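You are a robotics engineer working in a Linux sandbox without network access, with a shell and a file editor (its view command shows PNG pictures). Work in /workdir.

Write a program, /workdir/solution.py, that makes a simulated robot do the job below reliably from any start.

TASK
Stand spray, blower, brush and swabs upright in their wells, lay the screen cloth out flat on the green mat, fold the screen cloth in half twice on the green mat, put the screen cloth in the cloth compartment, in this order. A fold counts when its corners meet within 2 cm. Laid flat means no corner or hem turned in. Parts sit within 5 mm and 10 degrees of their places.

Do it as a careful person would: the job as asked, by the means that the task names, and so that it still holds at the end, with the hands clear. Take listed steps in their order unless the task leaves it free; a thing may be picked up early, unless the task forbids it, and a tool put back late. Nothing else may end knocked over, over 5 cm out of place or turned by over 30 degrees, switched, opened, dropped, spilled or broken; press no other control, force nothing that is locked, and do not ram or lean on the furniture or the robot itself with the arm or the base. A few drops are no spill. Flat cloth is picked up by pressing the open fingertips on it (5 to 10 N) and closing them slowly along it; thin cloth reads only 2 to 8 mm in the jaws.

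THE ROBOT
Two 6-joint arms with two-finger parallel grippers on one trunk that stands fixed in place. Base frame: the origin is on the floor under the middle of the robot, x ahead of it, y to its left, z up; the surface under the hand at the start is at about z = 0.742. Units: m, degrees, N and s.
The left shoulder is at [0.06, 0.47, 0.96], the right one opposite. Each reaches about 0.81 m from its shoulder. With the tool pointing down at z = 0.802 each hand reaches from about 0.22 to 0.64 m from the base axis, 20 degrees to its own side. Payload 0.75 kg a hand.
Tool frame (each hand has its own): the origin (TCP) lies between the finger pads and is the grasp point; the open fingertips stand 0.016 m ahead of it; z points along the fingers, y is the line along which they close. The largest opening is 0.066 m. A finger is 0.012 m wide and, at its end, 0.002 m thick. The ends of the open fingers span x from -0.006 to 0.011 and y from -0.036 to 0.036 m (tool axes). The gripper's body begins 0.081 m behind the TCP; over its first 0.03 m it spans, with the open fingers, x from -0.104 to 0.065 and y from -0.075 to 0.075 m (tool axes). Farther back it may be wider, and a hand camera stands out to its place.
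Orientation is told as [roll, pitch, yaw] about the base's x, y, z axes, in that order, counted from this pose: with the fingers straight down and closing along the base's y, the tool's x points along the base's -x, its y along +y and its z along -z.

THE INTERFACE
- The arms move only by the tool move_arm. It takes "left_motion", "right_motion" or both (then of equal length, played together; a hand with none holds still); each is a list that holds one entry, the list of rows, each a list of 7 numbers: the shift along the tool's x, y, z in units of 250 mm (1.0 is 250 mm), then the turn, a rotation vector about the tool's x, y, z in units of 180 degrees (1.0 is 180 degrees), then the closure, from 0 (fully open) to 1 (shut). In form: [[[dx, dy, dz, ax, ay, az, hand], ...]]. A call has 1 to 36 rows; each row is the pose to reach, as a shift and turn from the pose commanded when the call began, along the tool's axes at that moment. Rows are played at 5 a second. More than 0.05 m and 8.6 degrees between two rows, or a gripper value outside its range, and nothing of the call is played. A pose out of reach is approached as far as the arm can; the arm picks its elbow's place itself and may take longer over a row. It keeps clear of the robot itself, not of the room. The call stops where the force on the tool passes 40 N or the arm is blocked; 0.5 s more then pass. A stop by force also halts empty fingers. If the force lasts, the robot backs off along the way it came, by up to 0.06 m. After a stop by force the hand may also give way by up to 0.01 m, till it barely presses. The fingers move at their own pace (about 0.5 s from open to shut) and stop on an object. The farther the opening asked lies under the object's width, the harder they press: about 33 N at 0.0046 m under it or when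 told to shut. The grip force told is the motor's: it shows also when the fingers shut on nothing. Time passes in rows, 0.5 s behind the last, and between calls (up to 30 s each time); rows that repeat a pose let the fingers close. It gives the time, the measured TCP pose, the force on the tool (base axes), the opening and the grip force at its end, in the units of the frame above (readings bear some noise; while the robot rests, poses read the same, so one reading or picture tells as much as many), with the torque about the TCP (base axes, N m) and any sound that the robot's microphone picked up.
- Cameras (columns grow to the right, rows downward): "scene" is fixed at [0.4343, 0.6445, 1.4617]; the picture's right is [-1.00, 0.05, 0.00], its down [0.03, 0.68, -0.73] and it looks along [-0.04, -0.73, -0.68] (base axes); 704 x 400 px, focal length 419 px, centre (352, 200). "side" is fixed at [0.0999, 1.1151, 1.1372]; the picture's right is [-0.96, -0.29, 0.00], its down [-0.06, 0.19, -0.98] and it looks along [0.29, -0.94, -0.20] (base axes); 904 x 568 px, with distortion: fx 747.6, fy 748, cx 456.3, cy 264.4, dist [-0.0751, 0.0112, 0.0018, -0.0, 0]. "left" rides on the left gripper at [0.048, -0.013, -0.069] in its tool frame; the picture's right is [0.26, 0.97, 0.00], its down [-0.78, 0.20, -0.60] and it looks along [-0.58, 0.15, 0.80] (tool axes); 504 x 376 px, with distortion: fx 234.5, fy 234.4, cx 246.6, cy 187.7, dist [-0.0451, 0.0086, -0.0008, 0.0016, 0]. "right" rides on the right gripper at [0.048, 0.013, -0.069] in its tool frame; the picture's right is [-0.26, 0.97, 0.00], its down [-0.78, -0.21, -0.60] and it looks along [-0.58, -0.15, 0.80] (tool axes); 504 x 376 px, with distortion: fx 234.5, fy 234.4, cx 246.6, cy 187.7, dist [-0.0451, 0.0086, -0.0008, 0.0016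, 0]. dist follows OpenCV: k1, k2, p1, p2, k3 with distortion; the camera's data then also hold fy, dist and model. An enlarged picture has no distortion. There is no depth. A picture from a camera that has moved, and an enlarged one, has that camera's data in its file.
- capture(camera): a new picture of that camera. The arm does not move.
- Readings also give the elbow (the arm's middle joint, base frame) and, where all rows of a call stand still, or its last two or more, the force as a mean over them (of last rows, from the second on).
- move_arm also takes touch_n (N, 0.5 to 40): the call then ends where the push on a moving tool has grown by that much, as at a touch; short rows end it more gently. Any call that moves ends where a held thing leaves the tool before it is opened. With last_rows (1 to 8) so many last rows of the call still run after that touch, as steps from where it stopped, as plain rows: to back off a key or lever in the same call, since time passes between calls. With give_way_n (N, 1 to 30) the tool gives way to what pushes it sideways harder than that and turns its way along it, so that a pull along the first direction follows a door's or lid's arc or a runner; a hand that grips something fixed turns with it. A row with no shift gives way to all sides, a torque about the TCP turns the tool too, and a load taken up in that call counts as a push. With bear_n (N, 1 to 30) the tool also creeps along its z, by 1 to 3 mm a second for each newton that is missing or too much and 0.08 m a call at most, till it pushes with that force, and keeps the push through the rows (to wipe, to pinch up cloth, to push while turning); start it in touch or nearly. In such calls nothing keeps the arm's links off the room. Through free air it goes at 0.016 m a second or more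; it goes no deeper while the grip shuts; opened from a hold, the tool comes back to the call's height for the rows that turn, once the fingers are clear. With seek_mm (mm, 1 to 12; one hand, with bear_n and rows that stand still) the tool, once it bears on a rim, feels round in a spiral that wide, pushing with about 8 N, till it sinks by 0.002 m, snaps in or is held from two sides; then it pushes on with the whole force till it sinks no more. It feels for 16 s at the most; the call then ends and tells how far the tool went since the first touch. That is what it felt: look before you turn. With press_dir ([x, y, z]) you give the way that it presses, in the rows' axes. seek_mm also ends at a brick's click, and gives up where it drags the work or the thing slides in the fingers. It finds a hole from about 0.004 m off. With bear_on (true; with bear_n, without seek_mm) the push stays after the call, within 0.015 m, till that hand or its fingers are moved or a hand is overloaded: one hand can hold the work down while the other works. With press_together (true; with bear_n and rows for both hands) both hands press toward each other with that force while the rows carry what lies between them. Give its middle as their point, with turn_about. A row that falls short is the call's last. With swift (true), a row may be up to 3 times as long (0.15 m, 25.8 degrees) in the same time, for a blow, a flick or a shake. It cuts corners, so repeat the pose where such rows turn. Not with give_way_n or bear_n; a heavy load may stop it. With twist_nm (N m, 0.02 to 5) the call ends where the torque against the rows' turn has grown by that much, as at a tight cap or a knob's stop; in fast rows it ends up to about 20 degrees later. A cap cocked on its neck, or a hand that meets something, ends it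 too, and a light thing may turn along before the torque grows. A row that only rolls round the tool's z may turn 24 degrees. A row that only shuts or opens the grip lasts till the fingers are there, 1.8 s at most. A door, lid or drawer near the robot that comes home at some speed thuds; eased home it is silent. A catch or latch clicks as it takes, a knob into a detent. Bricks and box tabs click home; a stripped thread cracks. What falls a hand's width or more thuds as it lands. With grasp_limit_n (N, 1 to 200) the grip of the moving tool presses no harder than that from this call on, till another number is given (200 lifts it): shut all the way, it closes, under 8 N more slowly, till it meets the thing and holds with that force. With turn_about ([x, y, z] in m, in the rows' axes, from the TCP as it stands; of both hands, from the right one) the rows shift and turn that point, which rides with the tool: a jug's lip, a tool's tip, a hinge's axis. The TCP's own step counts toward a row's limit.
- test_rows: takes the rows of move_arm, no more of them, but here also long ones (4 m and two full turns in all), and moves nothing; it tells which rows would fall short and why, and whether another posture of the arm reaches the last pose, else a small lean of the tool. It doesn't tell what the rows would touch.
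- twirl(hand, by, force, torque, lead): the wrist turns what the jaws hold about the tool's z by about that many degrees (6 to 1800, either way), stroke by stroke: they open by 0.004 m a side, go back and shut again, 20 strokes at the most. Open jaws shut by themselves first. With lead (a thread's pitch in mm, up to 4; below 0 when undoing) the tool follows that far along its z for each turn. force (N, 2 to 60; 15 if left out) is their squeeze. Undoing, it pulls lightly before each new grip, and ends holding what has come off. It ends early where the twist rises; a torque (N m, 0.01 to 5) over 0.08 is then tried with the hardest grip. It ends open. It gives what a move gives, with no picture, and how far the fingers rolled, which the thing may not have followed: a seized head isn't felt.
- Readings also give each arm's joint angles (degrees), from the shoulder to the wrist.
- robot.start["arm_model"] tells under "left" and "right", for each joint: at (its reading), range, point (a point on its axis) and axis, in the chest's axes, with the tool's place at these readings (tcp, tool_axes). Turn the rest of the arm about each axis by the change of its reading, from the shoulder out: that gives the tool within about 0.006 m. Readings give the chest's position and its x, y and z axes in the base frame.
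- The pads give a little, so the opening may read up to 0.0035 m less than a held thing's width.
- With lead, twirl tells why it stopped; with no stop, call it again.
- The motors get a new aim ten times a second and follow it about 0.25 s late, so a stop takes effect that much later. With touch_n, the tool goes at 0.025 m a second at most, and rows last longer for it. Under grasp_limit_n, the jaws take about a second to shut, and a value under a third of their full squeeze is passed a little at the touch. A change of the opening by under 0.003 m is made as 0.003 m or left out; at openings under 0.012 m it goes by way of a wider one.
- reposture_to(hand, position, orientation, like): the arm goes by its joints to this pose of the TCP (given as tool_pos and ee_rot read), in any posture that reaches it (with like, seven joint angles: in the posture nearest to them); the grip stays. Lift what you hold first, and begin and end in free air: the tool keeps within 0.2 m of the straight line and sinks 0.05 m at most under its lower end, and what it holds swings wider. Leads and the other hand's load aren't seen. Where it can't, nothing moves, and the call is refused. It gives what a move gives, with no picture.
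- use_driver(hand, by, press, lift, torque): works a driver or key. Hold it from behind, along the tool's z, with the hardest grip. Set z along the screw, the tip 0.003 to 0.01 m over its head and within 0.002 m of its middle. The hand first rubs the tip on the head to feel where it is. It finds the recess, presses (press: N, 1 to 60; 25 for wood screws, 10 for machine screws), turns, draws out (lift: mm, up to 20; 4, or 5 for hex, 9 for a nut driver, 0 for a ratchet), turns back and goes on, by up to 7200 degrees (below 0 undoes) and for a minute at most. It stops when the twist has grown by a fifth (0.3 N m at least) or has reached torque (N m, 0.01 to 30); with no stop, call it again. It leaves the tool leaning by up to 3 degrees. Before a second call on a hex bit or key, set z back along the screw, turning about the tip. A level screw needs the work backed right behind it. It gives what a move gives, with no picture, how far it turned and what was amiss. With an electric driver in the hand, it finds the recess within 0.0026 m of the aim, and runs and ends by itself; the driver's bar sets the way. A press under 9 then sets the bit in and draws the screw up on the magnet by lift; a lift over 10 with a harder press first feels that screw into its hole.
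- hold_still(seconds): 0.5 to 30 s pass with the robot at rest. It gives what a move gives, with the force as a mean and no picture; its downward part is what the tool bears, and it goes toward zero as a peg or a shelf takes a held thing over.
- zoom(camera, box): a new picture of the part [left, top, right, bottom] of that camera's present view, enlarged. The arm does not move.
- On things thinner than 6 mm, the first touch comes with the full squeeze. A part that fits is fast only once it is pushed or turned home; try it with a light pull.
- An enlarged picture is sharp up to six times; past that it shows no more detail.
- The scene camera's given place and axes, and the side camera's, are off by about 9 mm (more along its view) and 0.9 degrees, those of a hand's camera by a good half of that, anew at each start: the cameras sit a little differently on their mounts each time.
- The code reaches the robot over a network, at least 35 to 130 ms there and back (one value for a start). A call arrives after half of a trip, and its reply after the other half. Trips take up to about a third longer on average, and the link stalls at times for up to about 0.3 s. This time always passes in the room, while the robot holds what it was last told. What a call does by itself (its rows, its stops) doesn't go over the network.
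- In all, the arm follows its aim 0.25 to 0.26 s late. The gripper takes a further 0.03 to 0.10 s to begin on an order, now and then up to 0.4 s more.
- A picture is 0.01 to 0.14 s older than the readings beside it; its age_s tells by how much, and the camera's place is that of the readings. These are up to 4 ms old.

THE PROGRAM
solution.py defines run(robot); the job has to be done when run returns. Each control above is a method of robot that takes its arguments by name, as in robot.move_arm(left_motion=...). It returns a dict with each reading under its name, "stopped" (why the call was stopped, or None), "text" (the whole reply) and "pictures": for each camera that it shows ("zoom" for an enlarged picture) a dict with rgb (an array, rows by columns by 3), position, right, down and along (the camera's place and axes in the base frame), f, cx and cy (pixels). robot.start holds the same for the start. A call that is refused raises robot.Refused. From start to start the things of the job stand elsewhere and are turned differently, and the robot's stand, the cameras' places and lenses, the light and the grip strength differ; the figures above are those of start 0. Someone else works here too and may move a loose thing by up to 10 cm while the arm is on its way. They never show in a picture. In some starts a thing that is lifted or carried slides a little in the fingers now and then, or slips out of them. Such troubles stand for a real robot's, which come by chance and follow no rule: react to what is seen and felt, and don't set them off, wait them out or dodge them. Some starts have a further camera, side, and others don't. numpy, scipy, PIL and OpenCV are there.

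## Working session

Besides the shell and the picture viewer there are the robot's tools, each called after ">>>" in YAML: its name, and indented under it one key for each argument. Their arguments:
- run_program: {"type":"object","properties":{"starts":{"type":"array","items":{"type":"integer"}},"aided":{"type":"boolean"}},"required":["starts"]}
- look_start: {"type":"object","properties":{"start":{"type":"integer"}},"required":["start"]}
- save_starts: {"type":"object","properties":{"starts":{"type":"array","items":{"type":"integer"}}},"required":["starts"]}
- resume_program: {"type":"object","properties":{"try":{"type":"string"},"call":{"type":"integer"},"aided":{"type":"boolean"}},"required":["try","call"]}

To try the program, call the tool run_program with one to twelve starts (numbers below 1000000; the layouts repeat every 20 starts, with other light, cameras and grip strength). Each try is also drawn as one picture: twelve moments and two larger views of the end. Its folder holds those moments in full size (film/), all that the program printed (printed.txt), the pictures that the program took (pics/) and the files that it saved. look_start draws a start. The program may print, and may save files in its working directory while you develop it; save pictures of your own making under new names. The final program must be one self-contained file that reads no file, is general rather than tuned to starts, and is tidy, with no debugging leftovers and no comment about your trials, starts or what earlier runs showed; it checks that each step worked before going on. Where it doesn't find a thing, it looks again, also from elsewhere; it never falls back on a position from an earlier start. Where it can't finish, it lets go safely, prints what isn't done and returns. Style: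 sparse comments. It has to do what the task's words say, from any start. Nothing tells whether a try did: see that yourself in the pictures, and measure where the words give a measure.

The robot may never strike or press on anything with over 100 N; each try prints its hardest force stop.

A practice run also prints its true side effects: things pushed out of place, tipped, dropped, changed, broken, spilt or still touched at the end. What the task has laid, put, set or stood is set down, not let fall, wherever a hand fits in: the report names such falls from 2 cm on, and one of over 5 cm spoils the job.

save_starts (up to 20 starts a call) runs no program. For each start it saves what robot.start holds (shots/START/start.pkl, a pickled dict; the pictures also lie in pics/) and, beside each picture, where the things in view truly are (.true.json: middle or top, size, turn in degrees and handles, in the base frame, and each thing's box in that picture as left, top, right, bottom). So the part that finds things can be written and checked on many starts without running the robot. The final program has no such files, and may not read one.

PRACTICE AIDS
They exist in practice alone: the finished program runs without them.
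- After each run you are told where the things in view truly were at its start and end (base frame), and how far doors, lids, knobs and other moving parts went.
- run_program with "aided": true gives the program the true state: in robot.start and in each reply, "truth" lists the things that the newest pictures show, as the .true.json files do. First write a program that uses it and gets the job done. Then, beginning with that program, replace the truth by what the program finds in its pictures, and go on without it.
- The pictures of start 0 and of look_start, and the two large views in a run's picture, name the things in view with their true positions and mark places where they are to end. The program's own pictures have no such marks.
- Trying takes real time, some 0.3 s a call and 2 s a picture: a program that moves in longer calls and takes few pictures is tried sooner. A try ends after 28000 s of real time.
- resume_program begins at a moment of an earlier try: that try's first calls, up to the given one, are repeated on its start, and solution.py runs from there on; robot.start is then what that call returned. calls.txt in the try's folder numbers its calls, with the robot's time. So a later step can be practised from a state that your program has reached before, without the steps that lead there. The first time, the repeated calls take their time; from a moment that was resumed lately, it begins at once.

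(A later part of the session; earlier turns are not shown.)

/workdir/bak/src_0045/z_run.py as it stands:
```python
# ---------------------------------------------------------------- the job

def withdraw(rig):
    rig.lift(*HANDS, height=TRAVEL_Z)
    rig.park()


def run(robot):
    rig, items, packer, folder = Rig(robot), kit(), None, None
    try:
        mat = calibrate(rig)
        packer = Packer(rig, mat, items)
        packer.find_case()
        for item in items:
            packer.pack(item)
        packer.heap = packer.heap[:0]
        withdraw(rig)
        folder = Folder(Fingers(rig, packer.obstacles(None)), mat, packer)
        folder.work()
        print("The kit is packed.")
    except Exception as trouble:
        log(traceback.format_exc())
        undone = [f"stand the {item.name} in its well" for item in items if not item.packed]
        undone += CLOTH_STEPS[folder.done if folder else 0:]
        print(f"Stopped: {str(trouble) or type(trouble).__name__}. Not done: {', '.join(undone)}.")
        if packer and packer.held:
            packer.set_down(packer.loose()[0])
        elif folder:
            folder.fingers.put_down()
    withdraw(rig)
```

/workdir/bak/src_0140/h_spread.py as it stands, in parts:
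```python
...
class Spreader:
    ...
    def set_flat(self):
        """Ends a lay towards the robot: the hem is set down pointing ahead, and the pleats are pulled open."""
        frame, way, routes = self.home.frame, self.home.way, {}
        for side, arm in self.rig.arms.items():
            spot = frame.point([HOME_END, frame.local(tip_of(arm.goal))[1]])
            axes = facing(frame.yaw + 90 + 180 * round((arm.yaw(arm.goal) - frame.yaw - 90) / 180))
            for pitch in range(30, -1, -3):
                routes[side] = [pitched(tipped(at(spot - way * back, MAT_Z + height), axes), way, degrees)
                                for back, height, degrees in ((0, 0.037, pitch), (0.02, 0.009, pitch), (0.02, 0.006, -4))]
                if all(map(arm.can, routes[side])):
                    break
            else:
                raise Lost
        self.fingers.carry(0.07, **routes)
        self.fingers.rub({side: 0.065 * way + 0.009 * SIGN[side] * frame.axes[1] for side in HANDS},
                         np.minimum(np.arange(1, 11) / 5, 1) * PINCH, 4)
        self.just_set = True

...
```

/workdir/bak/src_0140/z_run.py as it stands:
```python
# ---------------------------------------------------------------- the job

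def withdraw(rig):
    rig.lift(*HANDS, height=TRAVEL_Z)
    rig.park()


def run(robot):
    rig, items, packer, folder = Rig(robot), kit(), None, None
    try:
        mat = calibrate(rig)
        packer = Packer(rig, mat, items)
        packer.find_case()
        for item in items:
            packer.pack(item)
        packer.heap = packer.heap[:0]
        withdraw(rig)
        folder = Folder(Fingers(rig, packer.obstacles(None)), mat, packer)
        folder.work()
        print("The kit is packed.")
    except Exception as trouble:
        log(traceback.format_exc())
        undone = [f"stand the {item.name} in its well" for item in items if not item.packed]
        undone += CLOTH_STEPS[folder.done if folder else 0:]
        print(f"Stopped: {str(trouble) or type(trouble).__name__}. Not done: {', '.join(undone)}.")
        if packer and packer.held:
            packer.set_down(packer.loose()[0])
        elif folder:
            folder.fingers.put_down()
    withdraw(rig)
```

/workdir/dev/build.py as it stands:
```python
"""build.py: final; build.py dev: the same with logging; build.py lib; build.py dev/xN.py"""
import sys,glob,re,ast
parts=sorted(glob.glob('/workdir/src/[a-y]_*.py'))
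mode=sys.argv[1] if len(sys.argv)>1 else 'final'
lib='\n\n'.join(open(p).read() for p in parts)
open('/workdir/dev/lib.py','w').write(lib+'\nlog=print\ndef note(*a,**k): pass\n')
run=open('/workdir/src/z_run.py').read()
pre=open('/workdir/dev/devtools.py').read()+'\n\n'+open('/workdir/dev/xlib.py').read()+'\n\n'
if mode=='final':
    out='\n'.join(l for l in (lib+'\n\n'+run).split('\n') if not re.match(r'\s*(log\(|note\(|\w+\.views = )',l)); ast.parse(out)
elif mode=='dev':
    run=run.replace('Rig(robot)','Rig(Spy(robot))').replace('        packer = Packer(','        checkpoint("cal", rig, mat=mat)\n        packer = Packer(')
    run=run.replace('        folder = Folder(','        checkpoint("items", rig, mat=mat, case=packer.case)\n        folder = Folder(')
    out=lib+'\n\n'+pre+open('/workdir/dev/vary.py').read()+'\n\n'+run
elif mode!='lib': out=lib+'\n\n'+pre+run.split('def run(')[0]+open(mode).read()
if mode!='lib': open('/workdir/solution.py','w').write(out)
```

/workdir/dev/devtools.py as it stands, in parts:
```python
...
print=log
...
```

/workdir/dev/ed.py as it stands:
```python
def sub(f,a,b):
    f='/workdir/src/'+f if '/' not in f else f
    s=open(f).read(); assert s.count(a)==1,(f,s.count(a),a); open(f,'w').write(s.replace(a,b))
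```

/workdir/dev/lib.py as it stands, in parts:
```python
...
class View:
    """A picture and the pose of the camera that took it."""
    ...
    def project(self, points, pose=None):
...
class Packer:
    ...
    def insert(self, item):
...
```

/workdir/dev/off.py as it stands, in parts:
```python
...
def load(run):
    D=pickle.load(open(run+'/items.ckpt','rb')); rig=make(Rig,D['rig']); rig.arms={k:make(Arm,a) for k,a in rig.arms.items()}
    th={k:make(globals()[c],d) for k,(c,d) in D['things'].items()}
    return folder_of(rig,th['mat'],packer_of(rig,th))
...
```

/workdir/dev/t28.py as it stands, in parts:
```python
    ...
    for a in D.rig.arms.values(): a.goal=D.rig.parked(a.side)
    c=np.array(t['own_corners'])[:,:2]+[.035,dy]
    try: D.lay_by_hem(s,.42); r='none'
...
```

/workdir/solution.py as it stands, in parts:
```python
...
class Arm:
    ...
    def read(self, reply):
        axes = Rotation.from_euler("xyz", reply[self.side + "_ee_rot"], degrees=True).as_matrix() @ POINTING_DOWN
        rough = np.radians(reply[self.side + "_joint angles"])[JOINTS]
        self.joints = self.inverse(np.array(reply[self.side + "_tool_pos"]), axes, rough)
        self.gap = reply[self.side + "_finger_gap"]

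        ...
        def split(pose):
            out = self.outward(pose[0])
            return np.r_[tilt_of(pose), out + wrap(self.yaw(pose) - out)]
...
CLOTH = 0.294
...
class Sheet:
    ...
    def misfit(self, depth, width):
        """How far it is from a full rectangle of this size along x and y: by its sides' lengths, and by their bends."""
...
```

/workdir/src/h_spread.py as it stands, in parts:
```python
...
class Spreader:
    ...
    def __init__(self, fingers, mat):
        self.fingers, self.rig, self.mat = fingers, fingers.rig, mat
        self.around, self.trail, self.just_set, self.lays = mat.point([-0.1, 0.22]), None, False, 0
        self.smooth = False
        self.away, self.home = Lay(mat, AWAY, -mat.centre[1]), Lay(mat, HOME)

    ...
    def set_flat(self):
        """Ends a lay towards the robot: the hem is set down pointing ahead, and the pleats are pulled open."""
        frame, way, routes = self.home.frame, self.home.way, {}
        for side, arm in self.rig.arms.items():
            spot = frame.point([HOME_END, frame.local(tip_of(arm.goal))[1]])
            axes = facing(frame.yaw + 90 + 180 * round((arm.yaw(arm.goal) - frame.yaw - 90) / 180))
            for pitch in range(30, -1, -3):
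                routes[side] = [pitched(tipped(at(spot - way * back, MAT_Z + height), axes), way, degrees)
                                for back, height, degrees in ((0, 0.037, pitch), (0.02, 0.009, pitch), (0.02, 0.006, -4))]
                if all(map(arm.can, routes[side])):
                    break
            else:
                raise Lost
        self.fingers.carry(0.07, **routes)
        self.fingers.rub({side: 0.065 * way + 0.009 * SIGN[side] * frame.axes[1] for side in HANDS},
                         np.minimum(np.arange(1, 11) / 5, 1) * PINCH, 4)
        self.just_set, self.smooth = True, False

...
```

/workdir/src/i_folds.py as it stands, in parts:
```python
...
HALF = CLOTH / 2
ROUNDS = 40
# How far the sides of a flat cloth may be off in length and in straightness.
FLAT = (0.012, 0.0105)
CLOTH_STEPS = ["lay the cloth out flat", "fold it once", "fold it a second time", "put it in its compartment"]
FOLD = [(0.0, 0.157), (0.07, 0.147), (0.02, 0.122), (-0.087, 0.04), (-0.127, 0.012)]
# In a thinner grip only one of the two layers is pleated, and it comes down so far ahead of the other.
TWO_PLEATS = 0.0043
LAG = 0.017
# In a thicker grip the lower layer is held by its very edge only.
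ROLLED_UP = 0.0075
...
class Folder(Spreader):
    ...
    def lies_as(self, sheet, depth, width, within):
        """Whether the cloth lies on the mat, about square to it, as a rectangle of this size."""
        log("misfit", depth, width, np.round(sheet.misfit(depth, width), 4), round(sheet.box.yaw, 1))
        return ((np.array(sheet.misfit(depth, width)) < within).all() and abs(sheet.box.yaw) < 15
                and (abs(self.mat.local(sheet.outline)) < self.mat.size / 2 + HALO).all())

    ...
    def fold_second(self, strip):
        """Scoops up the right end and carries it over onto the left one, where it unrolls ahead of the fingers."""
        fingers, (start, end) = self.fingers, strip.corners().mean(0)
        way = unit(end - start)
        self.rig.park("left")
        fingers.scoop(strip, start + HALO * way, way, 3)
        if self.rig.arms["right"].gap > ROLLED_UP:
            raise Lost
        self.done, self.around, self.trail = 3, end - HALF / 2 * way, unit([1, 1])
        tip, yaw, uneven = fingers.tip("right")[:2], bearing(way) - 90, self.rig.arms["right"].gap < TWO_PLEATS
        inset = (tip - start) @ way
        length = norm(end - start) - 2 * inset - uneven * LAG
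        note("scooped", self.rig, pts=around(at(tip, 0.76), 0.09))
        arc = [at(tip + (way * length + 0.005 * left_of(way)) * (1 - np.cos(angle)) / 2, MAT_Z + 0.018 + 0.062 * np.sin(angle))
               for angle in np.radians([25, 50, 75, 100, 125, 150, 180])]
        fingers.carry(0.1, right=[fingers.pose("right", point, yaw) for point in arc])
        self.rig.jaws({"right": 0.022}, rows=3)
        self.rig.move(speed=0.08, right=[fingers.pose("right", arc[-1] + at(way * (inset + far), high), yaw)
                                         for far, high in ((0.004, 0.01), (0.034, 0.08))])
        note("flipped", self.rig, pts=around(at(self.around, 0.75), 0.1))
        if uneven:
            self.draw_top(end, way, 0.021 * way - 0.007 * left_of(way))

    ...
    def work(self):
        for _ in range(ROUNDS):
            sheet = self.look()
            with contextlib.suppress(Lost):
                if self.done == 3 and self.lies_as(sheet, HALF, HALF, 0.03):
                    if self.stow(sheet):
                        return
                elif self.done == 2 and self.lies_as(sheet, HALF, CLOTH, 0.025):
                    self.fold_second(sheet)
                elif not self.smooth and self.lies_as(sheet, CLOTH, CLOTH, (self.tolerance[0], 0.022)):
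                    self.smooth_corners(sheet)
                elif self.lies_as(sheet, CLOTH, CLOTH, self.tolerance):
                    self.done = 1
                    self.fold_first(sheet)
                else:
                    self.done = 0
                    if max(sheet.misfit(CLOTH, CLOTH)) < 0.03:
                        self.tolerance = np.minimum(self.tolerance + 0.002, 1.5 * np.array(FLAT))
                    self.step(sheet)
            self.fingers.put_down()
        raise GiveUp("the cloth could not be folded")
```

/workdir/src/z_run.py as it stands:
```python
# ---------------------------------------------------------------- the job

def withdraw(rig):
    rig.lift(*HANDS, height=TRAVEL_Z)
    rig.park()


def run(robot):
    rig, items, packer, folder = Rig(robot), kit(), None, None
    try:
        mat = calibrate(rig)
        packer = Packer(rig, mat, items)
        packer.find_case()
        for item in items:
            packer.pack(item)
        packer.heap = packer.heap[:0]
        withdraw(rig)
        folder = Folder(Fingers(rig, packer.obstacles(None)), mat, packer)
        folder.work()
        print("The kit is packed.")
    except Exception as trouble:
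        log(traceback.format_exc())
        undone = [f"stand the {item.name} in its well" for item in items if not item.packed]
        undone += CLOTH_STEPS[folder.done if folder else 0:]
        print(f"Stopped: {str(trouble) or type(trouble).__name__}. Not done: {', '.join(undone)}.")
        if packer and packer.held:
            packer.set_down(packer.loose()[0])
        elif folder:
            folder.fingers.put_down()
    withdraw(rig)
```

```bash
cd /workdir && cat dev/vary.py; ls runs/128_*/n*_corner.pkl; sed -n 1,206p src/a_geometry.py
```

```text
ROUNDS=22
_note=note
def note(name,rig,sheet=None,pts=None,**k):
    _note(name,rig,sheet,pts,**k)
    t=rig.robot.truth.get('screen cloth',{})
    if name in ('look','stowed') and sheet is not None and 'PACKET' in quality(t):
        c=at(sheet.box.point(sheet.box.size/2-.012),.748)
        vs=[rig.look_at(s,around(c,.04),1.0) for s in (HANDS if name=='look' else HANDS[1:])]
        for v in vs: v.cache={}
        pickle.dump(([v.__dict__ for v in vs],t),open('n%02d_corner.pkl'%NOTE[0],'wb'))
runs/128_start120/n66_corner.pkl
runs/128_start120/n73_corner.pkl
runs/128_start121/n58_corner.pkl
runs/128_start121/n65_corner.pkl
runs/128_start122/n49_corner.pkl
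runs/128_start122/n56_corner.pkl
runs/128_start123/n55_corner.pkl
runs/128_start123/n62_corner.pkl
runs/128_start124/n52_corner.pkl
runs/128_start124/n72_corner.pkl
runs/128_start124/n79_corner.pkl
runs/128_start126/n58_corner.pkl
runs/128_start126/n65_corner.pkl
runs/128_start127/n55_corner.pkl
runs/128_start127/n62_corner.pkl
runs/128_start128/n55_corner.pkl
runs/128_start128/n62_corner.pkl
runs/128_start129/n75_corner.pkl
runs/128_start129/n82_corner.pkl
runs/128_start130/n68_corner.pkl
runs/128_start130/n75_corner.pkl
runs/128_start131/n55_corner.pkl
runs/128_start131/n62_corner.pkl
"""Packs a cleaning kit: four upright items into their wells, then the cloth, flattened and folded twice."""
import contextlib
import itertools
from collections import namedtuple

import cv2
import numpy as np
from scipy.ndimage import gaussian_filter, map_coordinates
from scipy.optimize import least_squares
from scipy.spatial import cKDTree
from scipy.spatial.transform import Rotation

HANDS = ("left", "right")
TABLE_Z = 0.740
MAT_Z = 0.742
UP = np.array([0.0, 0.0, 1.0])
POINTING_DOWN = np.diag([-1.0, 1.0, -1.0])
JAW = 0.066
TIP = 0.016


class GiveUp(Exception):
    """A step could not be done."""


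class Lost(Exception):
    """A thing is not where it should be, on the table or in a hand."""


class Moved(Lost):
    """An item has been seen in another place."""


# ---------------------------------------------------------------- geometry

def norm(v):
    return np.linalg.norm(v, axis=-1)


def unit(v):
    v = np.asarray(v, float)
    return v / np.maximum(norm(v), 1e-12)[..., None]


def rotation(vector):
    return cv2.Rodrigues(np.asarray(vector, float))[0]


def turn_between(a, b):
    """Rotation vector, in base axes, that takes orientation a to b."""
    return Rotation.from_matrix(b @ a.T).as_rotvec()


def yawed(degrees):
    return rotation(UP * np.radians(degrees))


def facing(heading, lean=0.0, spin=0.0):
    """Fingers down, rolled by spin, then leaning towards the heading."""
    return yawed(heading) @ rotation([0, -np.radians(lean), 0]) @ yawed(spin) @ POINTING_DOWN


def tilt_of(pose):
    """Rotation vector that takes fingers pointing down to those of the pose."""
    axis = np.cross(-UP, pose[1][:, 2])
    return unit(axis) * np.arctan2(norm(axis), -pose[1][2, 2])


def lean_of(pose):
    return np.degrees(norm(tilt_of(pose)))


def raised(pose, height):
    return pose[0] + height * UP, pose[1]


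def tip_of(pose):
    return pose[0] + TIP * pose[1][:, 2]


def bearing(v):
    return np.degrees(np.arctan2(v[1], v[0]))


def towards(degrees):
    return np.array([np.cos(np.radians(degrees)), np.sin(np.radians(degrees))])


def wrap(degrees, period=360.0):
    return (degrees + period / 2) % period - period / 2


def at(xy, z):
    return np.array([xy[0], xy[1], z], float)


def left_of(v):
    return np.stack([-v[..., 1], v[..., 0]], -1)


def blobs(mask, least=1):
    """Connected parts of a mask, largest first."""
    count, labels, stats, _ = cv2.connectedComponentsWithStats(mask.astype(np.uint8))
    order = 1 + np.argsort(-stats[1:, cv2.CC_STAT_AREA])
    return [labels == k for k in order if stats[k, cv2.CC_STAT_AREA] >= least]


def morph(mask, operation, size):
    kernel = cv2.getStructuringElement(cv2.MORPH_ELLIPSE, (size, size))
    return cv2.morphologyEx(mask.astype(np.uint8), operation, kernel) > 0


def sample(image, pixels, outside=np.nan):
    where = np.moveaxis(np.asarray(pixels)[..., ::-1], -1, 0)
    return map_coordinates(image, where, order=1, cval=outside)


class View:
    """A picture and the pose of the camera that took it."""

    def __init__(self, picture):
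        self.rgb, self.cache = picture["rgb"], {}
        self.size = np.array(self.rgb.shape[1::-1])
        self.focal = np.array([picture["f"], picture.get("fy", picture["f"])])
        self.centre = np.array([picture["cx"], picture["cy"]]) - 0.5
        self.dist = np.asarray(picture.get("dist", np.zeros(5)), float)
        u, _, v = np.linalg.svd(np.array([picture["right"], picture["down"], picture["along"]]).T)
        self.told = (np.array(picture["position"], float), u @ v)
        self.position, self.axes = self.told

    def project(self, points, pose=None):
        position, axes = pose or (self.position, self.axes)
        c = (np.asarray(points) - position) @ axes
        depth = np.maximum(c[..., 2], 1e-4)
        x, y = c[..., 0] / depth, c[..., 1] / depth
        k1, k2, p1, p2, k3 = self.dist
        r = np.minimum(x * x + y * y, 3.0)
        s = 1 + r * (k1 + r * (k2 + r * k3))
        near = r < 3.0
        xd = x * s + near * (2 * p1 * x * y + p2 * (r + 2 * x * x))
        yd = y * s + near * (p1 * (r + 2 * y * y) + 2 * p2 * x * y)
        return np.stack([xd, yd], -1) * self.focal + self.centre

    def rays(self, pixels):
        pixels = np.asarray(pixels, float)
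        flat = ((pixels - self.centre) / self.focal).reshape(-1, 1, 2)
        flat = cv2.undistortPoints(flat, np.eye(3), self.dist).reshape(pixels.shape)
        return unit(np.concatenate([flat, np.ones(flat.shape[:-1] + (1,))], -1) @ self.axes.T)

    def on_plane(self, pixels, z):
        rays = self.rays(pixels)
        return self.position + rays * ((z - self.position[2]) / np.minimum(rays[..., 2:], -1e-3))

    def scale(self, point):
        """Pixels to the metre at this point."""
        return self.focal[0] / norm(point - self.position)

    def inside(self, pixels, margin=0):
        return np.all((pixels >= margin) & (pixels <= self.size - 1 - margin), -1)

    def shows(self, points):
        """Whether points are in the picture and not behind an arm or the camera's own fingers."""
        rays = unit(points - self.position)
        free = self.inside(self.project(points), 2)
        for centre, radius in self.balls:
            free &= rays @ (centre - self.position) < np.sqrt(max(norm(centre - self.position) ** 2 - radius ** 2, 0))
        if self.tool is not None:
            eye, rays = (self.position - self.tool[0]) @ self.tool[1], rays @ self.tool[1]
            depth = (points - self.tool[0]) @ self.tool[1][:, 2]
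            for back in np.linspace(0, 0.075, 22):
                p = eye + rays * ((TIP + 0.003 - back - eye[2]) / np.maximum(rays[..., 2:], 0.01))
                beyond = abs(p[..., 1]) - self.gap / 2
                free &= ((depth < p[..., 2]) | (abs(p[..., 0] - 0.001) > 0.009 + 0.2 * back)
                         | (beyond < -0.0015) | (beyond > 0.008 + 0.6 * back))
        return free

    def logs(self, blur):
        if blur not in self.cache:
            self.cache[blur] = cv2.split(np.log(cv2.GaussianBlur(self.rgb.astype(np.float32), (0, 0), blur) + 3))
        return self.cache[blur]

    def colours(self, blur=0.8):
        """Log brightness and the log ratios red/green and blue/green."""
        red, green, blue = self.logs(blur)
        return (red + green + blue) / 3, red - green, blue - green


class Raster:
    """A grid on a level plane, onto which views are warped. Rows run along x, columns along y."""

    def __init__(self, low, high, step):
        self.low, self.step = np.asarray(low, float), step
        self.shape = tuple(np.ceil((np.asarray(high) - self.low) / step).astype(int))
        self.xy = self.low + np.moveaxis(np.indices(self.shape), 0, -1) * step

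    def warp(self, view, image, z, outside=0):
        pixels = view.project(np.dstack([self.xy, np.full(self.shape, z)]))
        pixels = np.clip(pixels, -1e4, 1e4).astype(np.float32)
        return cv2.remap(image.astype(np.float32), pixels, None, cv2.INTER_LINEAR, borderValue=[outside] * 3)

    def cells(self, xy):
        """Points as (column, row), the order that OpenCV uses."""
        return ((np.asarray(xy)[..., :2] - self.low) / self.step)[..., ::-1]

    def points(self, cells):
        return self.low + np.asarray(cells, float)[..., ::-1] * self.step
```

```bash
cd /workdir && cat > /tmp/cv.py <<'E'
import sys,glob,pickle,numpy as np,cv2
sys.path.insert(0,'/workdir/dev')
from lib import *
tiles=[]
fs=[f for d in sorted(glob.glob('runs/128_*')) for f in sorted(glob.glob(d+'/n*_corner.pkl'))]
for f in fs:
    vs,t=pickle.load(open(f,'rb'))
    if len(vs)<2: continue
    c=np.array(t['own_corners'])
    row=[]
    for d in vs:
        v=View.__new__(View); v.__dict__.update(d)
        im=v.rgb.copy()
        g=im.astype(np.float32)
        im=cv2.resize(im,(250,250*im.shape[0]//im.shape[1]),interpolation=cv2.INTER_AREA)
        s=250/v.rgb.shape[1]
        im=np.ascontiguousarray(im[:250]); im=np.pad(im,((0,250-im.shape[0]),(0,0),(0,0)))
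        for p in v.project(c): cv2.circle(im,tuple(np.int32(p*s)),2,(255,0,0),-1)
        cv2.putText(im,f[14:21],(2,12),0,.45,(255,255,255))
        row.append(im)
    print(f,[d['rgb'].shape for d in vs],[np.round(d['position'],2) for d in vs])
    tiles.append(np.hstack(row))
while len(tiles)%3: tiles.append(tiles[0]*0)
cv2.imwrite('/tmp/g.png',np.vstack([np.hstack(tiles[i:i+3]) for i in range(0,len(tiles),3)])[...,::-1])
E
python3 dev/build.py lib; python3 /tmp/cv.py
```

```text
runs/128_start120/n66_corner.pkl [(376, 504, 3), (376, 504, 3)] [array([0.28, 0.13, 1.18]), array([ 0.28, -0.17,  1.19])]
runs/128_start121/n58_corner.pkl [(376, 504, 3), (376, 504, 3)] [array([0.29, 0.11, 1.17]), array([ 0.28, -0.22,  1.19])]
runs/128_start122/n49_corner.pkl [(376, 504, 3), (376, 504, 3)] [array([0.29, 0.12, 1.17]), array([ 0.28, -0.16,  1.18])]
runs/128_start123/n55_corner.pkl [(376, 504, 3), (376, 504, 3)] [array([0.29, 0.13, 1.18]), array([ 0.28, -0.18,  1.2 ])]
runs/128_start124/n52_corner.pkl [(376, 504, 3), (376, 504, 3)] [array([0.3 , 0.14, 1.19]), array([ 0.29, -0.17,  1.19])]
runs/128_start124/n72_corner.pkl [(376, 504, 3), (376, 504, 3)] [array([0.3 , 0.13, 1.18]), array([ 0.28, -0.17,  1.19])]
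runs/128_start126/n58_corner.pkl [(376, 504, 3), (376, 504, 3)] [array([0.29, 0.13, 1.19]), array([ 0.28, -0.17,  1.18])]
runs/128_start127/n55_corner.pkl [(376, 504, 3), (376, 504, 3)] [array([0.28, 0.14, 1.19]), array([ 0.27, -0.17,  1.19])]
runs/128_start128/n55_corner.pkl [(376, 504, 3), (376, 504, 3)] [array([0.29, 0.14, 1.19]), array([ 0.28, -0.18,  1.18])]
runs/128_start129/n75_corner.pkl [(376, 504, 3), (376, 504, 3)] [array([0.29, 0.13, 1.19]), array([ 0.28, -0.18,  1.19])]
runs/128_start130/n68_corner.pkl [(376, 504, 3), (376, 504, 3)] [array([0.3 , 0.14, 1.17]), array([ 0.28, -0.17,  1.19])]
runs/128_start131/n55_corner.pkl [(376, 504, 3), (376, 504, 3)] [array([0.28, 0.14, 1.19]), array([ 0.28, -0.18,  1.19])]
```

View /tmp/g.png

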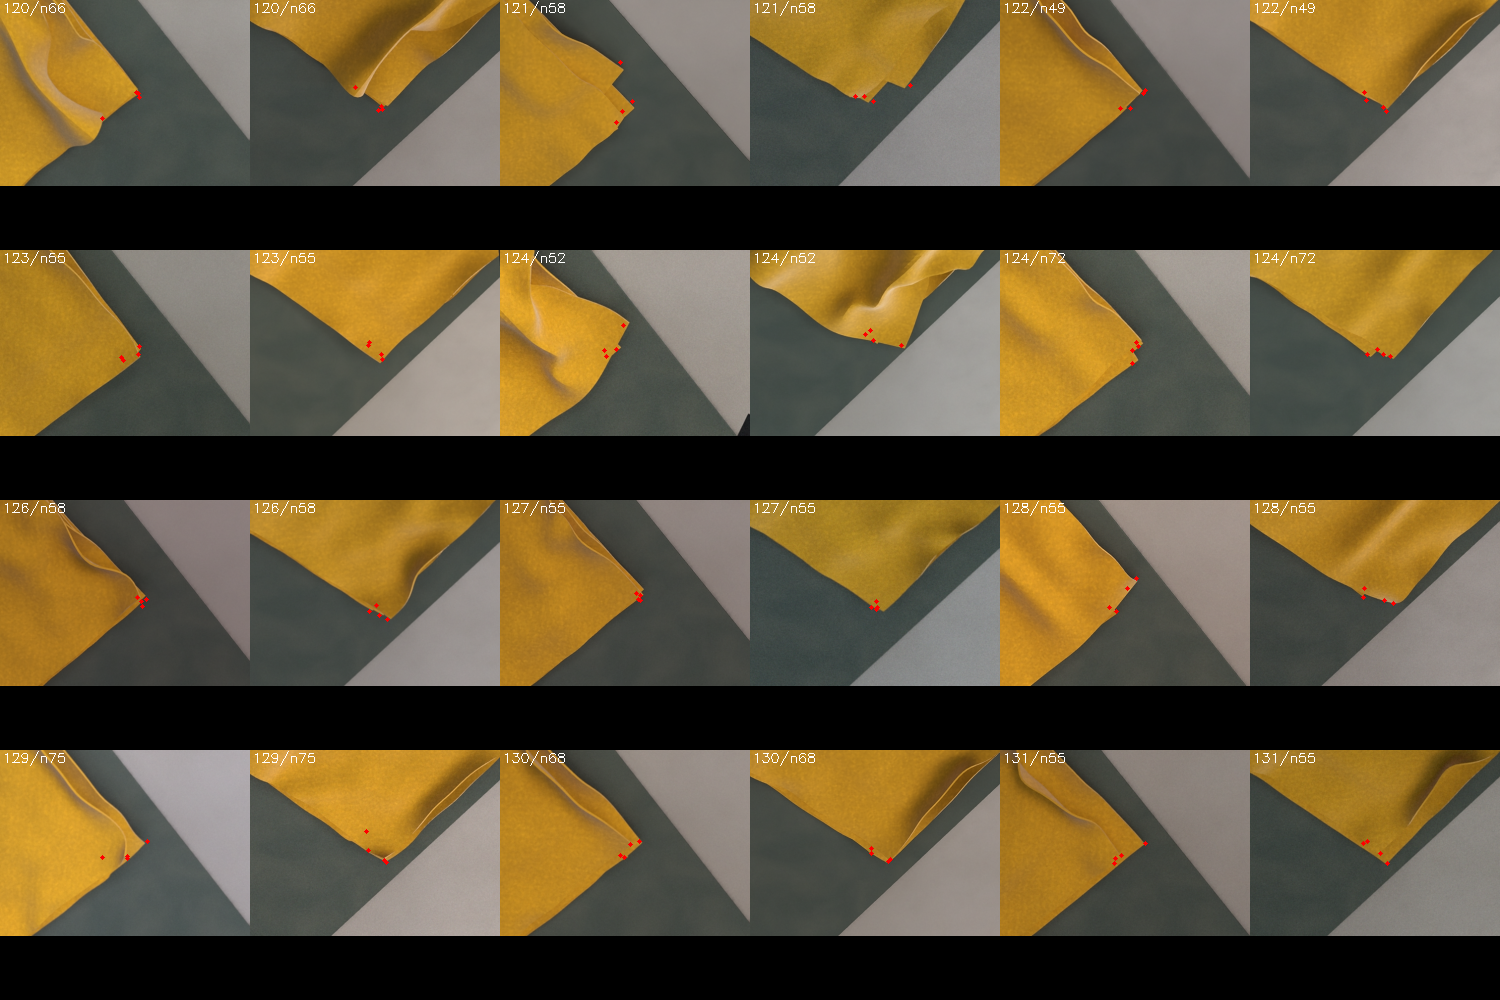

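```bash
cd /workdir && cp -r src bak/src_0245 && cat > /tmp/e.py <<'E'
import sys; sys.path.insert(0,'/workdir/dev')
from ed import sub
f='/workdir/src/i_folds.py'
sub(f,'''# In a thinner grip only one of the two layers is pleated, and it comes down so far ahead of the other.
TWO_PLEATS = 0.0043
LAG = 0.017
''','''# The held end unrolls past its mark by the first of these, or by the second if only one layer is pleated.
OVERSHOOT = (0.009, 0.02)
TWO_PLEATS = 0.0043
''')
sub(f,"- 2 * inset - uneven * LAG","- 2 * inset - OVERSHOOT[int(uneven)]")
sub(f,'''# How far the sides of a flat cloth may be off in length and in straightness.
FLAT = (0.012, 0.0105)
''','''# How far the cloth's sides may be off in length and in straightness: at first, and where creases will not come out.
FLAT = (0.012, 0.0105)
CREASED = (0.018, 0.022)
''')
sub(f,"self.lies_as(sheet, HALF, HALF, 0.03)","self.lies_as(sheet, HALF, HALF, (0.028, self.tolerance[1] + 0.003))")
sub(f,"self.lies_as(sheet, HALF, CLOTH, 0.025)","self.lies_as(sheet, HALF, CLOTH, self.tolerance + (0.002, 0.0005))")
sub(f,'''                elif not self.smooth and self.lies_as(sheet, CLOTH, CLOTH, (self.tolerance[0], 0.022)):
''','''                elif (not self.smoothed and self.lies_as(sheet, CLOTH, CLOTH, (self.tolerance[0], CREASED[1]))
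                      and sheet.misfit(CLOTH, CLOTH)[1] > BLUNT):
''')
sub(f,"np.minimum(self.tolerance + 0.002, 1.5 * np.array(FLAT))","np.minimum(self.tolerance + 0.0015, CREASED)")
sub(f,"CLOTH_STEPS =","BLUNT = 0.0065\nCLOTH_STEPS =")
f='/workdir/src/h_spread.py'
sub(f,"self.smooth = False\n        self.away","self.smoothed = False\n        self.away")
sub(f,"self.just_set, self.smooth = True, False","self.just_set = True")
sub(f,"self.smooth = True","self.smoothed = True")
E
python3 /tmp/e.py && python3 dev/build.py && cat > dev/lint.py <<'E'
import ast,builtins,sys,re,collections,symtable
src=open('/workdir/solution.py').read(); t=ast.parse(src)
top=set()
for n in t.body:
    if isinstance(n,(ast.FunctionDef,ast.ClassDef)): top.add(n.name)
    elif isinstance(n,ast.Assign):
        for x in ast.walk(n.targets[0]):
            if isinstance(x,ast.Name): top.add(x.id)
    elif isinstance(n,(ast.Import,ast.ImportFrom)):
        for a in n.names: top.add(a.asname or a.name)
loads=collections.Counter(n.id for n in ast.walk(t) if isinstance(n,ast.Name) and isinstance(n.ctx,ast.Load))
attrs=collections.Counter(n.attr for n in ast.walk(t) if isinstance(n,ast.Attribute) and isinstance(n.ctx,ast.Load))
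print('unused top',[n for n in top if not loads[n]])
print('unused methods',[(c.name,f.name) for c in t.body if isinstance(c,ast.ClassDef) for f in c.body if isinstance(f,ast.FunctionDef) and not attrs[f.name] and not f.name.startswith('__')])
print('unused attrs',{n.attr for n in ast.walk(t) if isinstance(n,ast.Attribute) and isinstance(n.ctx,ast.Store) and not attrs[n.attr]})
def walk(s):
    for y in s.get_symbols():
        if y.is_global() and y.is_referenced() and y.get_name() not in top and not hasattr(builtins,y.get_name()): print('undefined',s.get_name(),y.get_name())
    for c in s.get_children(): walk(c)
walk(symtable.symtable(src,'s','exec'))
for f in ast.walk(t):
    if isinstance(f,ast.FunctionDef):
        st={n.id for n in ast.walk(f) if isinstance(n,ast.Name) and isinstance(n.ctx,ast.Store)}|{a.arg for a in f.args.args}
        ld={n.id for n in ast.walk(f) if isinstance(n,ast.Name) and isinstance(n.ctx,ast.Load)}
        u=st-ld-{'_','self'}
        if u: print('unused local',f.name,u)
names=collections.Counter(n.name for n in t.body if isinstance(n,(ast.FunctionDef,ast.ClassDef)))
names.update(x.id for n in t.body if isinstance(n,ast.Assign) for x in ast.walk(n.targets[0]) if isinstance(x,ast.Name))
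print('dups',[k for k,v in names.items() if v>1])
print('long',[i for i,l in enumerate(src.split('\n'),1) if len(l)>135], len(src.split('\n')))
print([l for l in src.split('\n') if re.search(r'print\(|open\(|truth|pickle|\blog\(|note\(',l) and 'np.log' not in l])
E
python3 dev/lint.py
```

```text
unused top ['run']
unused methods []
unused attrs {'limits', 'reply'}
unused local blobs {'count'}
unused local spots {'toward'}
dups []
long [597, 1034, 1463] 2252
['        print("The kit is packed.")', '        print(f"Stopped: {str(trouble) or type(trouble).__name__}. Not done: {\', \'.join(undone)}.")']
```

```bash
cd /workdir && cat src/b_arms.py
```

```text
# ---------------------------------------------------------------- arms

JOINTS = [0, 1, 3, 4, 5, 6]
# How far each joint trails its aim, by friction and by droop: a fixed part and a part per N m.
FRICTION = np.radians([[0.17, 0.50, 0.48, 0.17, 0.24, 0.20], [0, 0.10, 0, 0, 0, 0]])
DROOP = np.radians([[0, 0.25, 0, 0, 0, 0], [0, 0.17, 0.11, 0.7, 0.38, 0]])
# Error terms of an arm: joint zeros, sag per N m, stand shift, camera shift, camera turn.
ERROR_MEAN = np.r_[np.zeros(6), np.radians([0, 0.04, 0.13, 0, -0.3, 0]), np.zeros(9)]
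ERROR_SPREAD = np.r_[np.radians([1, 1, 1, 3, 1.5, 3]), np.radians([0.01, 0.03, 0.05, 0.3, 0.2, 0.1]),
                     [0.003] * 3, [0.005] * 3, np.radians([0.5] * 3)]

# Balls that fit closely around a hand: x, y, z in its tool frame, and the radius.
HAND_HULL = np.array([(-0.088, 0, -0.115, 0.033), (-0.05, 0, -0.125, 0.035), (0.05, 0, -0.08, 0.03), (0, 0, -0.125, 0.055),
                      (0, -0.05, -0.1, 0.035), (0, 0.05, -0.1, 0.035), (0, 0, -0.17, 0.045), (0, 0, -0.2, 0.045),
                      (0, -0.03, -0.05, 0.025), (0, 0.03, -0.05, 0.025), (0, 0, -0.005, 0.035)])


class Arm:
    """Kinematics of one arm, with the errors between its readings and its true pose."""

    def __init__(self, side, start):
        model = start["arm_model"][side]
        chest, chest_axes = np.array(start["chest position"]), np.array(start["chest axes"]).T
        self.side = side
        self.zero = np.radians(model["at"])[JOINTS]
        self.limits = np.radians(model["range"])[JOINTS]
        self.pivots = chest + np.array(model["point"])[JOINTS] @ chest_axes.T
        self.hinges = unit(np.array(model["axis"])[JOINTS] @ chest_axes.T)
        u, _, v = np.linalg.svd(chest_axes @ np.array(model["tool_axes"]).T)
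        self.home = (chest + chest_axes @ model["tcp"], u @ v)
        self.shoulder = self.pivots[1]
        self.hand_length = norm(self.home[0] - self.pivots[4])
        self.links = norm(np.diff(self.pivots[[1, 2, 4]], axis=0))
        self.span = self.links.sum()
        upper, lower = unit(np.diff(self.pivots[[1, 2, 4]], axis=0))
        self.straight_elbow = self.zero[2] - np.arccos(upper @ lower)
        position, axes = View(start["pictures"][side]).told
        tcp = np.array(start[side + "_tool_pos"])
        self.mount = (self.home[1].T @ (position - tcp), self.home[1].T @ axes)
        self.errors = ERROR_MEAN.copy()
        self.joints = self.zero.copy()
        self.read(start)
        self.wanted = self.joints.copy()
        self.aim = self.forward(self.joints)[:2]
        self.aim_known = False
        self.goal = self.pose
        self.closure = float(np.clip(1 - self.gap / JAW, 0, 1))

    def forward(self, joints):
        turn, shift, pivots, hinges = np.eye(3), np.zeros(3), [], []
        for pivot, hinge, angle in zip(self.pivots, self.hinges, joints - self.zero):
            pivots.append(turn @ pivot + shift)
            hinges.append(turn @ hinge)
            step = rotation(hinge * angle)
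            shift = shift + turn @ (pivot - step @ pivot)
            turn = turn @ step
        return turn @ self.home[0] + shift, turn @ self.home[1], np.array(pivots), np.array(hinges)

    def inverse(self, position, axes, joints):
        stretch = position - self.hand_length * axes[:, 2] - self.shoulder
        position = position - unit(stretch) * max(0.0, norm(stretch) - self.span + 0.001)
        for _ in range(25):
            p, r, pivots, hinges = self.forward(joints)
            miss = np.r_[position - p, turn_between(r, axes)]
            if norm(miss) < 2e-5:
                break
            jacobian = np.vstack([np.cross(hinges, p - pivots).T, hinges.T])
            step = np.linalg.solve(jacobian.T @ jacobian + 1e-5 * np.eye(6), jacobian.T @ miss)
            joints = joints + step * min(1.0, 0.3 / norm(step))
            joints[2] = max(joints[2], self.straight_elbow + 0.05)
        return joints

    def torques(self, joints):
        tcp, axes, pivots, hinges = self.forward(joints)
        centres = np.array([pivots[0], *((pivots[1:5] + pivots[2:6]) / 2), tcp - axes @ [0.01, 0, 0.095]])
        weights = -9.81 * np.outer([0, 0.8, 0.35, 0.4, 0.12, 0.55], UP)
        return np.array([np.cross(centres[j:] - pivots[j], weights[j:]).sum(0) @ hinges[j] for j in range(6)])

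    def servo_aim(self, joints, way):
        """The joint aim that brings the arm to these joints when it moves this way (-1 to 1 for each)."""
        load = self.torques(joints)
        return joints - DROOP[0] - DROOP[1] * load + way * (FRICTION[0] + FRICTION[1] * abs(load))

    def true_pose(self, joints, errors=None, torques=None):
        errors = self.errors if errors is None else errors
        torques = self.torques(joints) if torques is None else torques
        position, axes = self.forward(joints + errors[:6] + errors[6:12] * torques)[:2]
        return position + errors[12:15], axes

    def joints_for(self, pose, seed):
        """The joint readings at which the tool truly has this pose, or comes near it with the elbow still bent."""
        stretch = pose[0] - self.hand_length * pose[1][:, 2] - self.shoulder
        position = pose[0] - self.errors[12:15] - unit(stretch) * max(0.0, norm(stretch) - self.span + 0.01)
        joints = self.inverse(position, pose[1], seed + self.errors[:6]) - self.errors[:6]
        return joints - self.errors[6:12] * self.torques(joints)

    def camera(self, tool, errors=None):
        errors = self.errors if errors is None else errors
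        return (tool[0] + tool[1] @ (self.mount[0] + errors[15:18]),
                tool[1] @ rotation(errors[18:21]) @ self.mount[1])

    def joints_of(self, view):
        axes = view.told[1] @ self.mount[1].T
        return self.inverse(view.told[0] - axes @ self.mount[0], axes, self.joints)

    def read(self, reply):
        axes = Rotation.from_euler("xyz", reply[self.side + "_ee_rot"], degrees=True).as_matrix() @ POINTING_DOWN
        rough = np.radians(reply[self.side + "_joint angles"])[JOINTS]
        self.joints = self.inverse(np.array(reply[self.side + "_tool_pos"]), axes, rough)
        self.gap = reply[self.side + "_finger_gap"]

    @property
    def pose(self):
        return self.true_pose(self.joints)

    def outward(self, point):
        return bearing(np.asarray(point)[:2] - self.shoulder[:2])

    def can(self, pose):
        """Whether the pose is in reach, clear of the joints' ends and of a straight wrist."""
        position, axes = pose
        stretch = position - self.hand_length * axes[:, 2] - self.shoulder
        if not 0.19 < norm(stretch) < self.span - 0.014:
            return False
        upper = self.upper_arm(stretch)
        forearm = unit(stretch - upper)
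        hinge = unit(np.cross(forearm, axes[:, 2]))
        return (unit(upper)[2] > np.sin(np.radians(11)) and hinge @ np.cross(UP, unit(at(stretch, 0))) > -0.5
                and hinge @ axes[:, 1] > -0.93 and np.cos(np.radians(119)) < forearm @ axes[:, 2] < np.cos(np.radians(20)))

    def upper_arm(self, stretch):
        """From the shoulder to the elbow, when the wrist is this far from the shoulder."""
        length, (upper, lower) = norm(stretch), self.links
        angle = np.arcsin(stretch[2] / length) + np.arccos(min(1.0, (upper ** 2 + length ** 2 - lower ** 2) / (2 * upper * length)))
        return upper * (unit(at(stretch, 0)) * np.cos(angle) + UP * np.sin(angle))

    def hull(self, pose):
        """Centres and radii of balls around the hand and the forearm."""
        wrist = pose[0] - self.hand_length * pose[1][:, 2]
        forearm = np.linspace(wrist, self.shoulder + self.upper_arm(wrist - self.shoulder), 7)
        return np.r_[pose[0] + HAND_HULL[:, :3] @ pose[1].T, forearm], np.r_[HAND_HULL[:, 3], np.full(7, 0.04)]

    def reach(self, point, yaw=None, least=0, most=70, ahead=0.0):
        """The pose at a point that leans outward no more than it has to, or None."""
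        out = self.outward(point)
        for lean in np.arange(least, most + 0.1, 2):
            axes = facing(out, lean, 0 if yaw is None else yaw - out)
            if self.can((point - ahead * axes[:, 2], axes)):
                return point - ahead * axes[:, 2], axes
        return None

    def level(self, point, yaw):
        """The most upright pose that has both fingertips at the height of the point, or None."""
        for lean in sorted(range(-30, 41, 2), key=abs):
            axes = facing(yaw, lean)
            if self.can((point - TIP * axes[:, 2], axes)):
                return point - TIP * axes[:, 2], axes
        return None

    def bulk(self):
        """Balls, as (centre, radius), that enclose the arm and the hand."""
        tcp, axes = self.pose
        joints = self.forward(self.joints + self.errors[:6])[2][[1, 2, 4]]
        chain = np.vstack([self.shoulder - 0.1 * UP, joints, tcp - 0.12 * axes[:, 2]])
        balls = [(p, 0.07) for a, b in zip(chain, chain[1:]) for p in np.linspace(a, b, 6)]
        return balls + [(tcp + axes @ [x, 0, z], radius) for x, z, radius in (
            (-0.05, -0.13, 0.1), (0.02, -0.11, 0.09), (0.06, -0.075, 0.045), (0, -0.055, 0.03 + self.gap / 2),
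            (0, -0.025, 0.02 + self.gap / 2), (0, 0.003, 0.015 + self.gap / 2))]

    def above(self, pose, height):
        """A pose higher up with the same yaw."""
        return self.reach(pose[0] + height * UP, self.yaw(pose)) or (pose[0] + height * UP, pose[1])

    def yaw(self, pose):
        return bearing(-(rotation(-tilt_of(pose)) @ pose[1])[:, 0])

    def blend(self, a, b, part):
        """Orientation between two poses; the roll goes the way round that the wrist allows."""
        def split(pose):
            out = self.outward(pose[0])
            return np.r_[tilt_of(pose), out + wrap(self.yaw(pose) - out)]
        mixed = split(a) * (1 - part) + split(b) * part
        return rotation(mixed[:3]) @ facing(mixed[3])

    def line(self, start, end, count):
        return [(start[0] + (end[0] - start[0]) * k / count, self.blend(start, end, k / count))
                for k in range(1, count + 1)]

    def rows_needed(self, start, end, speed):
        path = [start] + self.line(start, end, 4)
        turn = sum(norm(turn_between(a[1], b[1])) for a, b in zip(path, path[1:]))
        return max(1, int(np.ceil(max(norm(end[0] - start[0]) / (speed / 5), np.degrees(turn) / 6.5))))


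class Rig:
    """The robot, moved and looked through in true coordinates."""

    def __init__(self, robot):
        self.robot = robot
        self.arms = {side: Arm(side, robot.start) for side in HANDS}
        self.scene = View(robot.start["pictures"]["scene"]).told
        self.reply = robot.start

    def take(self, reply):
        self.reply = reply
        for arm in self.arms.values():
            arm.read(reply)
        return reply

    def send(self, plans, **options):
        """Plays lists of (joint aims, closure). Gives the reason of a stop, or None."""
        rows = {side: [(*self.arms[side].forward(q)[:2], closure) for q, closure in plan]
                for side, plan in plans.items()}
        last = {side: self.arms[side].aim for side in plans}
        steps = []
        for row in zip(*rows.values()):
            row = dict(zip(rows, row))
            turns = {side: turn_between(last[side][1], row[side][1]) for side in row}
            longest = max(max(norm(row[s][0] - last[s][0]) / 0.049, norm(turns[s]) / 0.147) for s in row)
            parts = 1 + int(longest / (3 if options.get("swift") else 1))
            for part in np.arange(1, parts + 1) / parts:
                steps.append({s: (last[s][0] + (row[s][0] - last[s][0]) * part,
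                                  rotation(turns[s] * part) @ last[s][1], row[s][2]) for s in row})
            last = row
        for chunk in np.array_split(np.arange(len(steps)), -(-len(steps) // 36)):
            motions = {}
            for side in plans:
                origin, axes = self.arms[side].aim
                motions[side + "_motion"] = [[
                    [*map(float, axes.T @ (p - origin) / 0.25), *map(float, axes.T @ turn_between(axes, r) / np.pi),
                     float(np.clip(closure, 0, 1))] for p, r, closure in (steps[k][side] for k in chunk)]]
            stopped = self.take(self.robot.move_arm(**motions, **options))["stopped"]
            for side in plans:
                arm = self.arms[side]
                arm.aim, arm.closure = steps[chunk[-1]][side][:2], steps[chunk[-1]][side][2]
                if stopped:
                    arm.aim, arm.goal, arm.wanted = arm.forward(arm.joints)[:2], arm.pose, arm.joints
                    arm.aim_known = False
            if stopped:
                return stopped
        return None

    def follow(self, paths, closures=None, relax=True, **options):
        """Follows equally long lists of true poses, leading each joint by its friction."""
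        plans = {}
        for side, path in paths.items():
            arm = self.arms[side]
            joints, ways = [arm.wanted], [np.zeros(6)]
            for pose in path:
                joints.append(arm.joints_for(pose, joints[-1]))
                ways.append(np.clip(ways[-1] + (joints[-1] - joints[-2]) / np.radians(0.3), -1, 1))
            shut = np.broadcast_to((closures or {}).get(side, arm.closure), len(path))
            plans[side] = [(arm.servo_aim(q, way), c) for q, way, c in zip(joints[1:], ways[1:], shut)]
            if relax:
                plans[side] += [plans[side][-1]] * 2 + [(arm.servo_aim(joints[-1], 0), shut[-1])]
            arm.goal, arm.wanted = path[-1], joints[-1]
        return self.send(plans, **options)

    def paths(self, routes, speed):
        """The rows along straight lines through equally long lists of poses."""
        paths = {side: route[:1] for side, route in routes.items()}
        for leg in list(zip(*routes.values()))[1:]:
            count = max(self.arms[side].rows_needed(paths[side][-1], end, speed) for side, end in zip(routes, leg))
            for side, end in zip(routes, leg):
                paths[side] += self.arms[side].line(paths[side][-1], end, count)
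        return paths

    def gaps(self, paths):
        """The room between the two arms in each row."""
        gaps = []
        for row in zip(*paths.values()):
            (a, a_radii), (b, b_radii) = (arm.hull(dict(zip(paths, row)).get(side, arm.goal)) for side, arm in self.arms.items())
            gaps.append((norm(a[:, None] - b) - a_radii[:, None] - b_radii).min())
        return np.array(gaps)

    def move(self, speed=0.17, closures=None, relax=True, close=False, **routes):
        """Goes in straight lines through a pose, or a list of poses, for each hand given. They may only meet if close."""
        routes = {side: route if isinstance(route, list) else [route] for side, route in routes.items()}
        paths = self.paths({side: [self.arms[side].goal] + route for side, route in routes.items()}, speed)
        gaps = self.gaps(paths)
        if gaps.min() < min(0.0, gaps[0]) - 0.004 and not close:
            log("TOO NEAR", gaps.round(3))
            return "the arms would meet"
        for side in routes:
            arm = self.arms[side]
            if not arm.aim_known and arm.goal[0][2] > TABLE_Z + 0.04:
                self.synchronise(side)
        stopped = self.follow({side: path[1:] for side, path in paths.items()}, closures, relax)
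        for side in routes:
            arm = self.arms[side]
            if abs(arm.wanted - arm.joints).max() > np.radians(2.5) or norm(arm.pose[0] - arm.goal[0]) > 0.009:
                arm.aim_known = False
        return stopped

    def settle(self, *sides, within=0.0012):
        """Nudges the joints until the tools are at their goals."""
        extra = {side: np.zeros(6) for side in sides}
        for side in sides:
            if not self.arms[side].aim_known and self.arms[side].goal[0][2] > TABLE_Z + 0.04:
                self.synchronise(side)
        for _ in range(4):
            plans = {}
            for side in sides:
                arm = self.arms[side]
                miss = arm.wanted - arm.joints
                if norm(arm.pose[0] - arm.goal[0]) > within or norm(miss) > np.radians(1.0):
                    extra[side] = np.where(extra[side] * miss > 0, extra[side], 0) + 0.7 * miss.clip(-0.02, 0.02)
                    push = arm.servo_aim(arm.wanted + extra[side], 0.9 * np.tanh(miss / np.radians(0.04)))
                    plans[side] = [(push, arm.closure)] * 3 + [(arm.servo_aim(arm.wanted, 0), arm.closure)]
            if not plans or self.send(plans):
                return

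    def home_in(self, side, poses):
        """Goes through poses that lie close together, adding at each what the joints fell short by before."""
        arm, way, extra = self.arms[side], np.zeros(6), np.zeros(6)
        for pose in poses:
            joints = arm.joints_for(pose, arm.wanted)
            way = np.clip(way + (joints - arm.wanted) / np.radians(0.3), -1, 1)
            arm.goal, arm.wanted = pose, joints
            if self.send({side: [(arm.servo_aim(joints + extra, way), arm.closure)] * 2}):
                raise Lost
            extra += 0.7 * (joints - arm.joints).clip(-0.01, 0.01)
            log("  home", ((arm.pose[0] - pose[0]) * 1000).round(1), np.degrees(arm.joints - joints).round(2))

    def synchronise(self, side):
        """Makes the controller's aim known again; only in free air."""
        arm = self.arms[side]
        position, axes = arm.forward(arm.servo_aim(arm.wanted, 0))[:2]
        angles = Rotation.from_matrix(axes @ POINTING_DOWN).as_euler("xyz", degrees=True)
        like = np.zeros(7)
        like[JOINTS] = np.degrees(arm.wanted)
        try:
            self.take(self.robot.reposture_to(hand=side, position=position.tolist(), orientation=angles.tolist(),
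                                              like=like.tolist()))
            arm.aim, arm.aim_known = (position, axes), True
        except self.robot.Refused:
            pass

    def jaws(self, openings, rows=2, **options):
        """Sets the opening, in metres, of each hand given."""
        plans = {}
        for side, opening in openings.items():
            arm = self.arms[side]
            still = arm.inverse(*arm.aim, arm.wanted)
            plans[side] = [(still, closure) for closure in np.linspace(arm.closure, 1 - opening / JAW, rows + 1)[1:]]
        return self.send(plans, **options)

    def press(self, side, force, opening=None, rows=3, way=-UP, **options):
        """Bears with a force, straight down unless told otherwise, and may close the fingers meanwhile."""
        arm = self.arms[side]
        opening = JAW * (1 - arm.closure) if opening is None else opening
        aim = arm.aim
        stopped = self.jaws({side: opening}, rows, bear_n=force, press_dir=(way @ aim[1]).tolist(), **options)
        if not stopped:
            arm.aim = (aim[0] + way * (way @ (arm.forward(arm.joints)[0] - aim[0])), aim[1])
        arm.goal, arm.wanted, arm.aim_known = arm.pose, arm.joints, False
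        return stopped

    def look(self, camera, box=None):
        if box is None:
            view = View(self.robot.capture(camera=camera)["pictures"][camera])
        else:
            view = View(self.robot.zoom(camera=camera, box=[int(v) for v in box])["pictures"]["zoom"])
        view.camera, view.tool = camera, None
        view.balls = [ball for side in HANDS if side != camera for ball in self.arms[side].bulk()]
        if camera == "scene":
            view.position, view.axes = self.scene
        else:
            arm = self.arms[camera]
            view.joints, view.gap = arm.joints_of(view), arm.gap
            view.tool = arm.true_pose(view.joints)
            view.position, view.axes = arm.camera(view.tool)
        return view

    def look_at(self, camera, points, margin=1.15):
        """An enlarged picture that takes in these points."""
        frame = View(self.robot.start["pictures"][camera])
        pose = self.scene if camera == "scene" else self.arms[camera].camera(self.arms[camera].pose)
        pixels = np.clip(frame.project(points, pose), 0, frame.size)
        low, high = pixels.min(0), pixels.max(0)
        half = frame.size / 2 * np.clip(((high - low) * margin / frame.size).max(), 1 / 6, 1)
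        middle = np.clip((low + high) / 2, half, frame.size - half)
        if half[0] > 0.45 * frame.size[0]:
            return self.look(camera)
        return self.look(camera, np.round(np.r_[middle - half, middle + half]))

    def lift(self, *sides, height=0.87):
        """Raises those hands straight up that are lower than this."""
        low = {side: self.arms[side].goal for side in sides if self.arms[side].goal[0][2] < height - 0.01}
        if low:
            self.move(relax=False, **{side: [(pose[0] + 0.03 * UP, pose[1]), self.arms[side].above(pose, max(height - pose[0][2], 0.03))]
                                      for side, pose in low.items()})

    def vantage(self, side, target, distance):
        """A pose from which the hand's camera sees the target between the open fingers."""
        arm = self.arms[side]
        for lean in range(0, 62, 3):
            axes = facing(arm.outward(target), lean)
            pose = (target - axes @ (arm.mount[0] + distance * unit([-0.42, 0, 1])), axes)
            if arm.can(pose):
                return pose
        return self.parked(side)

    def parked(self, side):
        arm = self.arms[side]
        out = 12.0 if side == "left" else 0.0
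        return at(arm.shoulder[:2] + 0.27 * towards(out), 1.03), facing(out)

    def park(self, *sides):
        self.move(speed=0.22, **{side: self.parked(side) for side in sides or HANDS})
```

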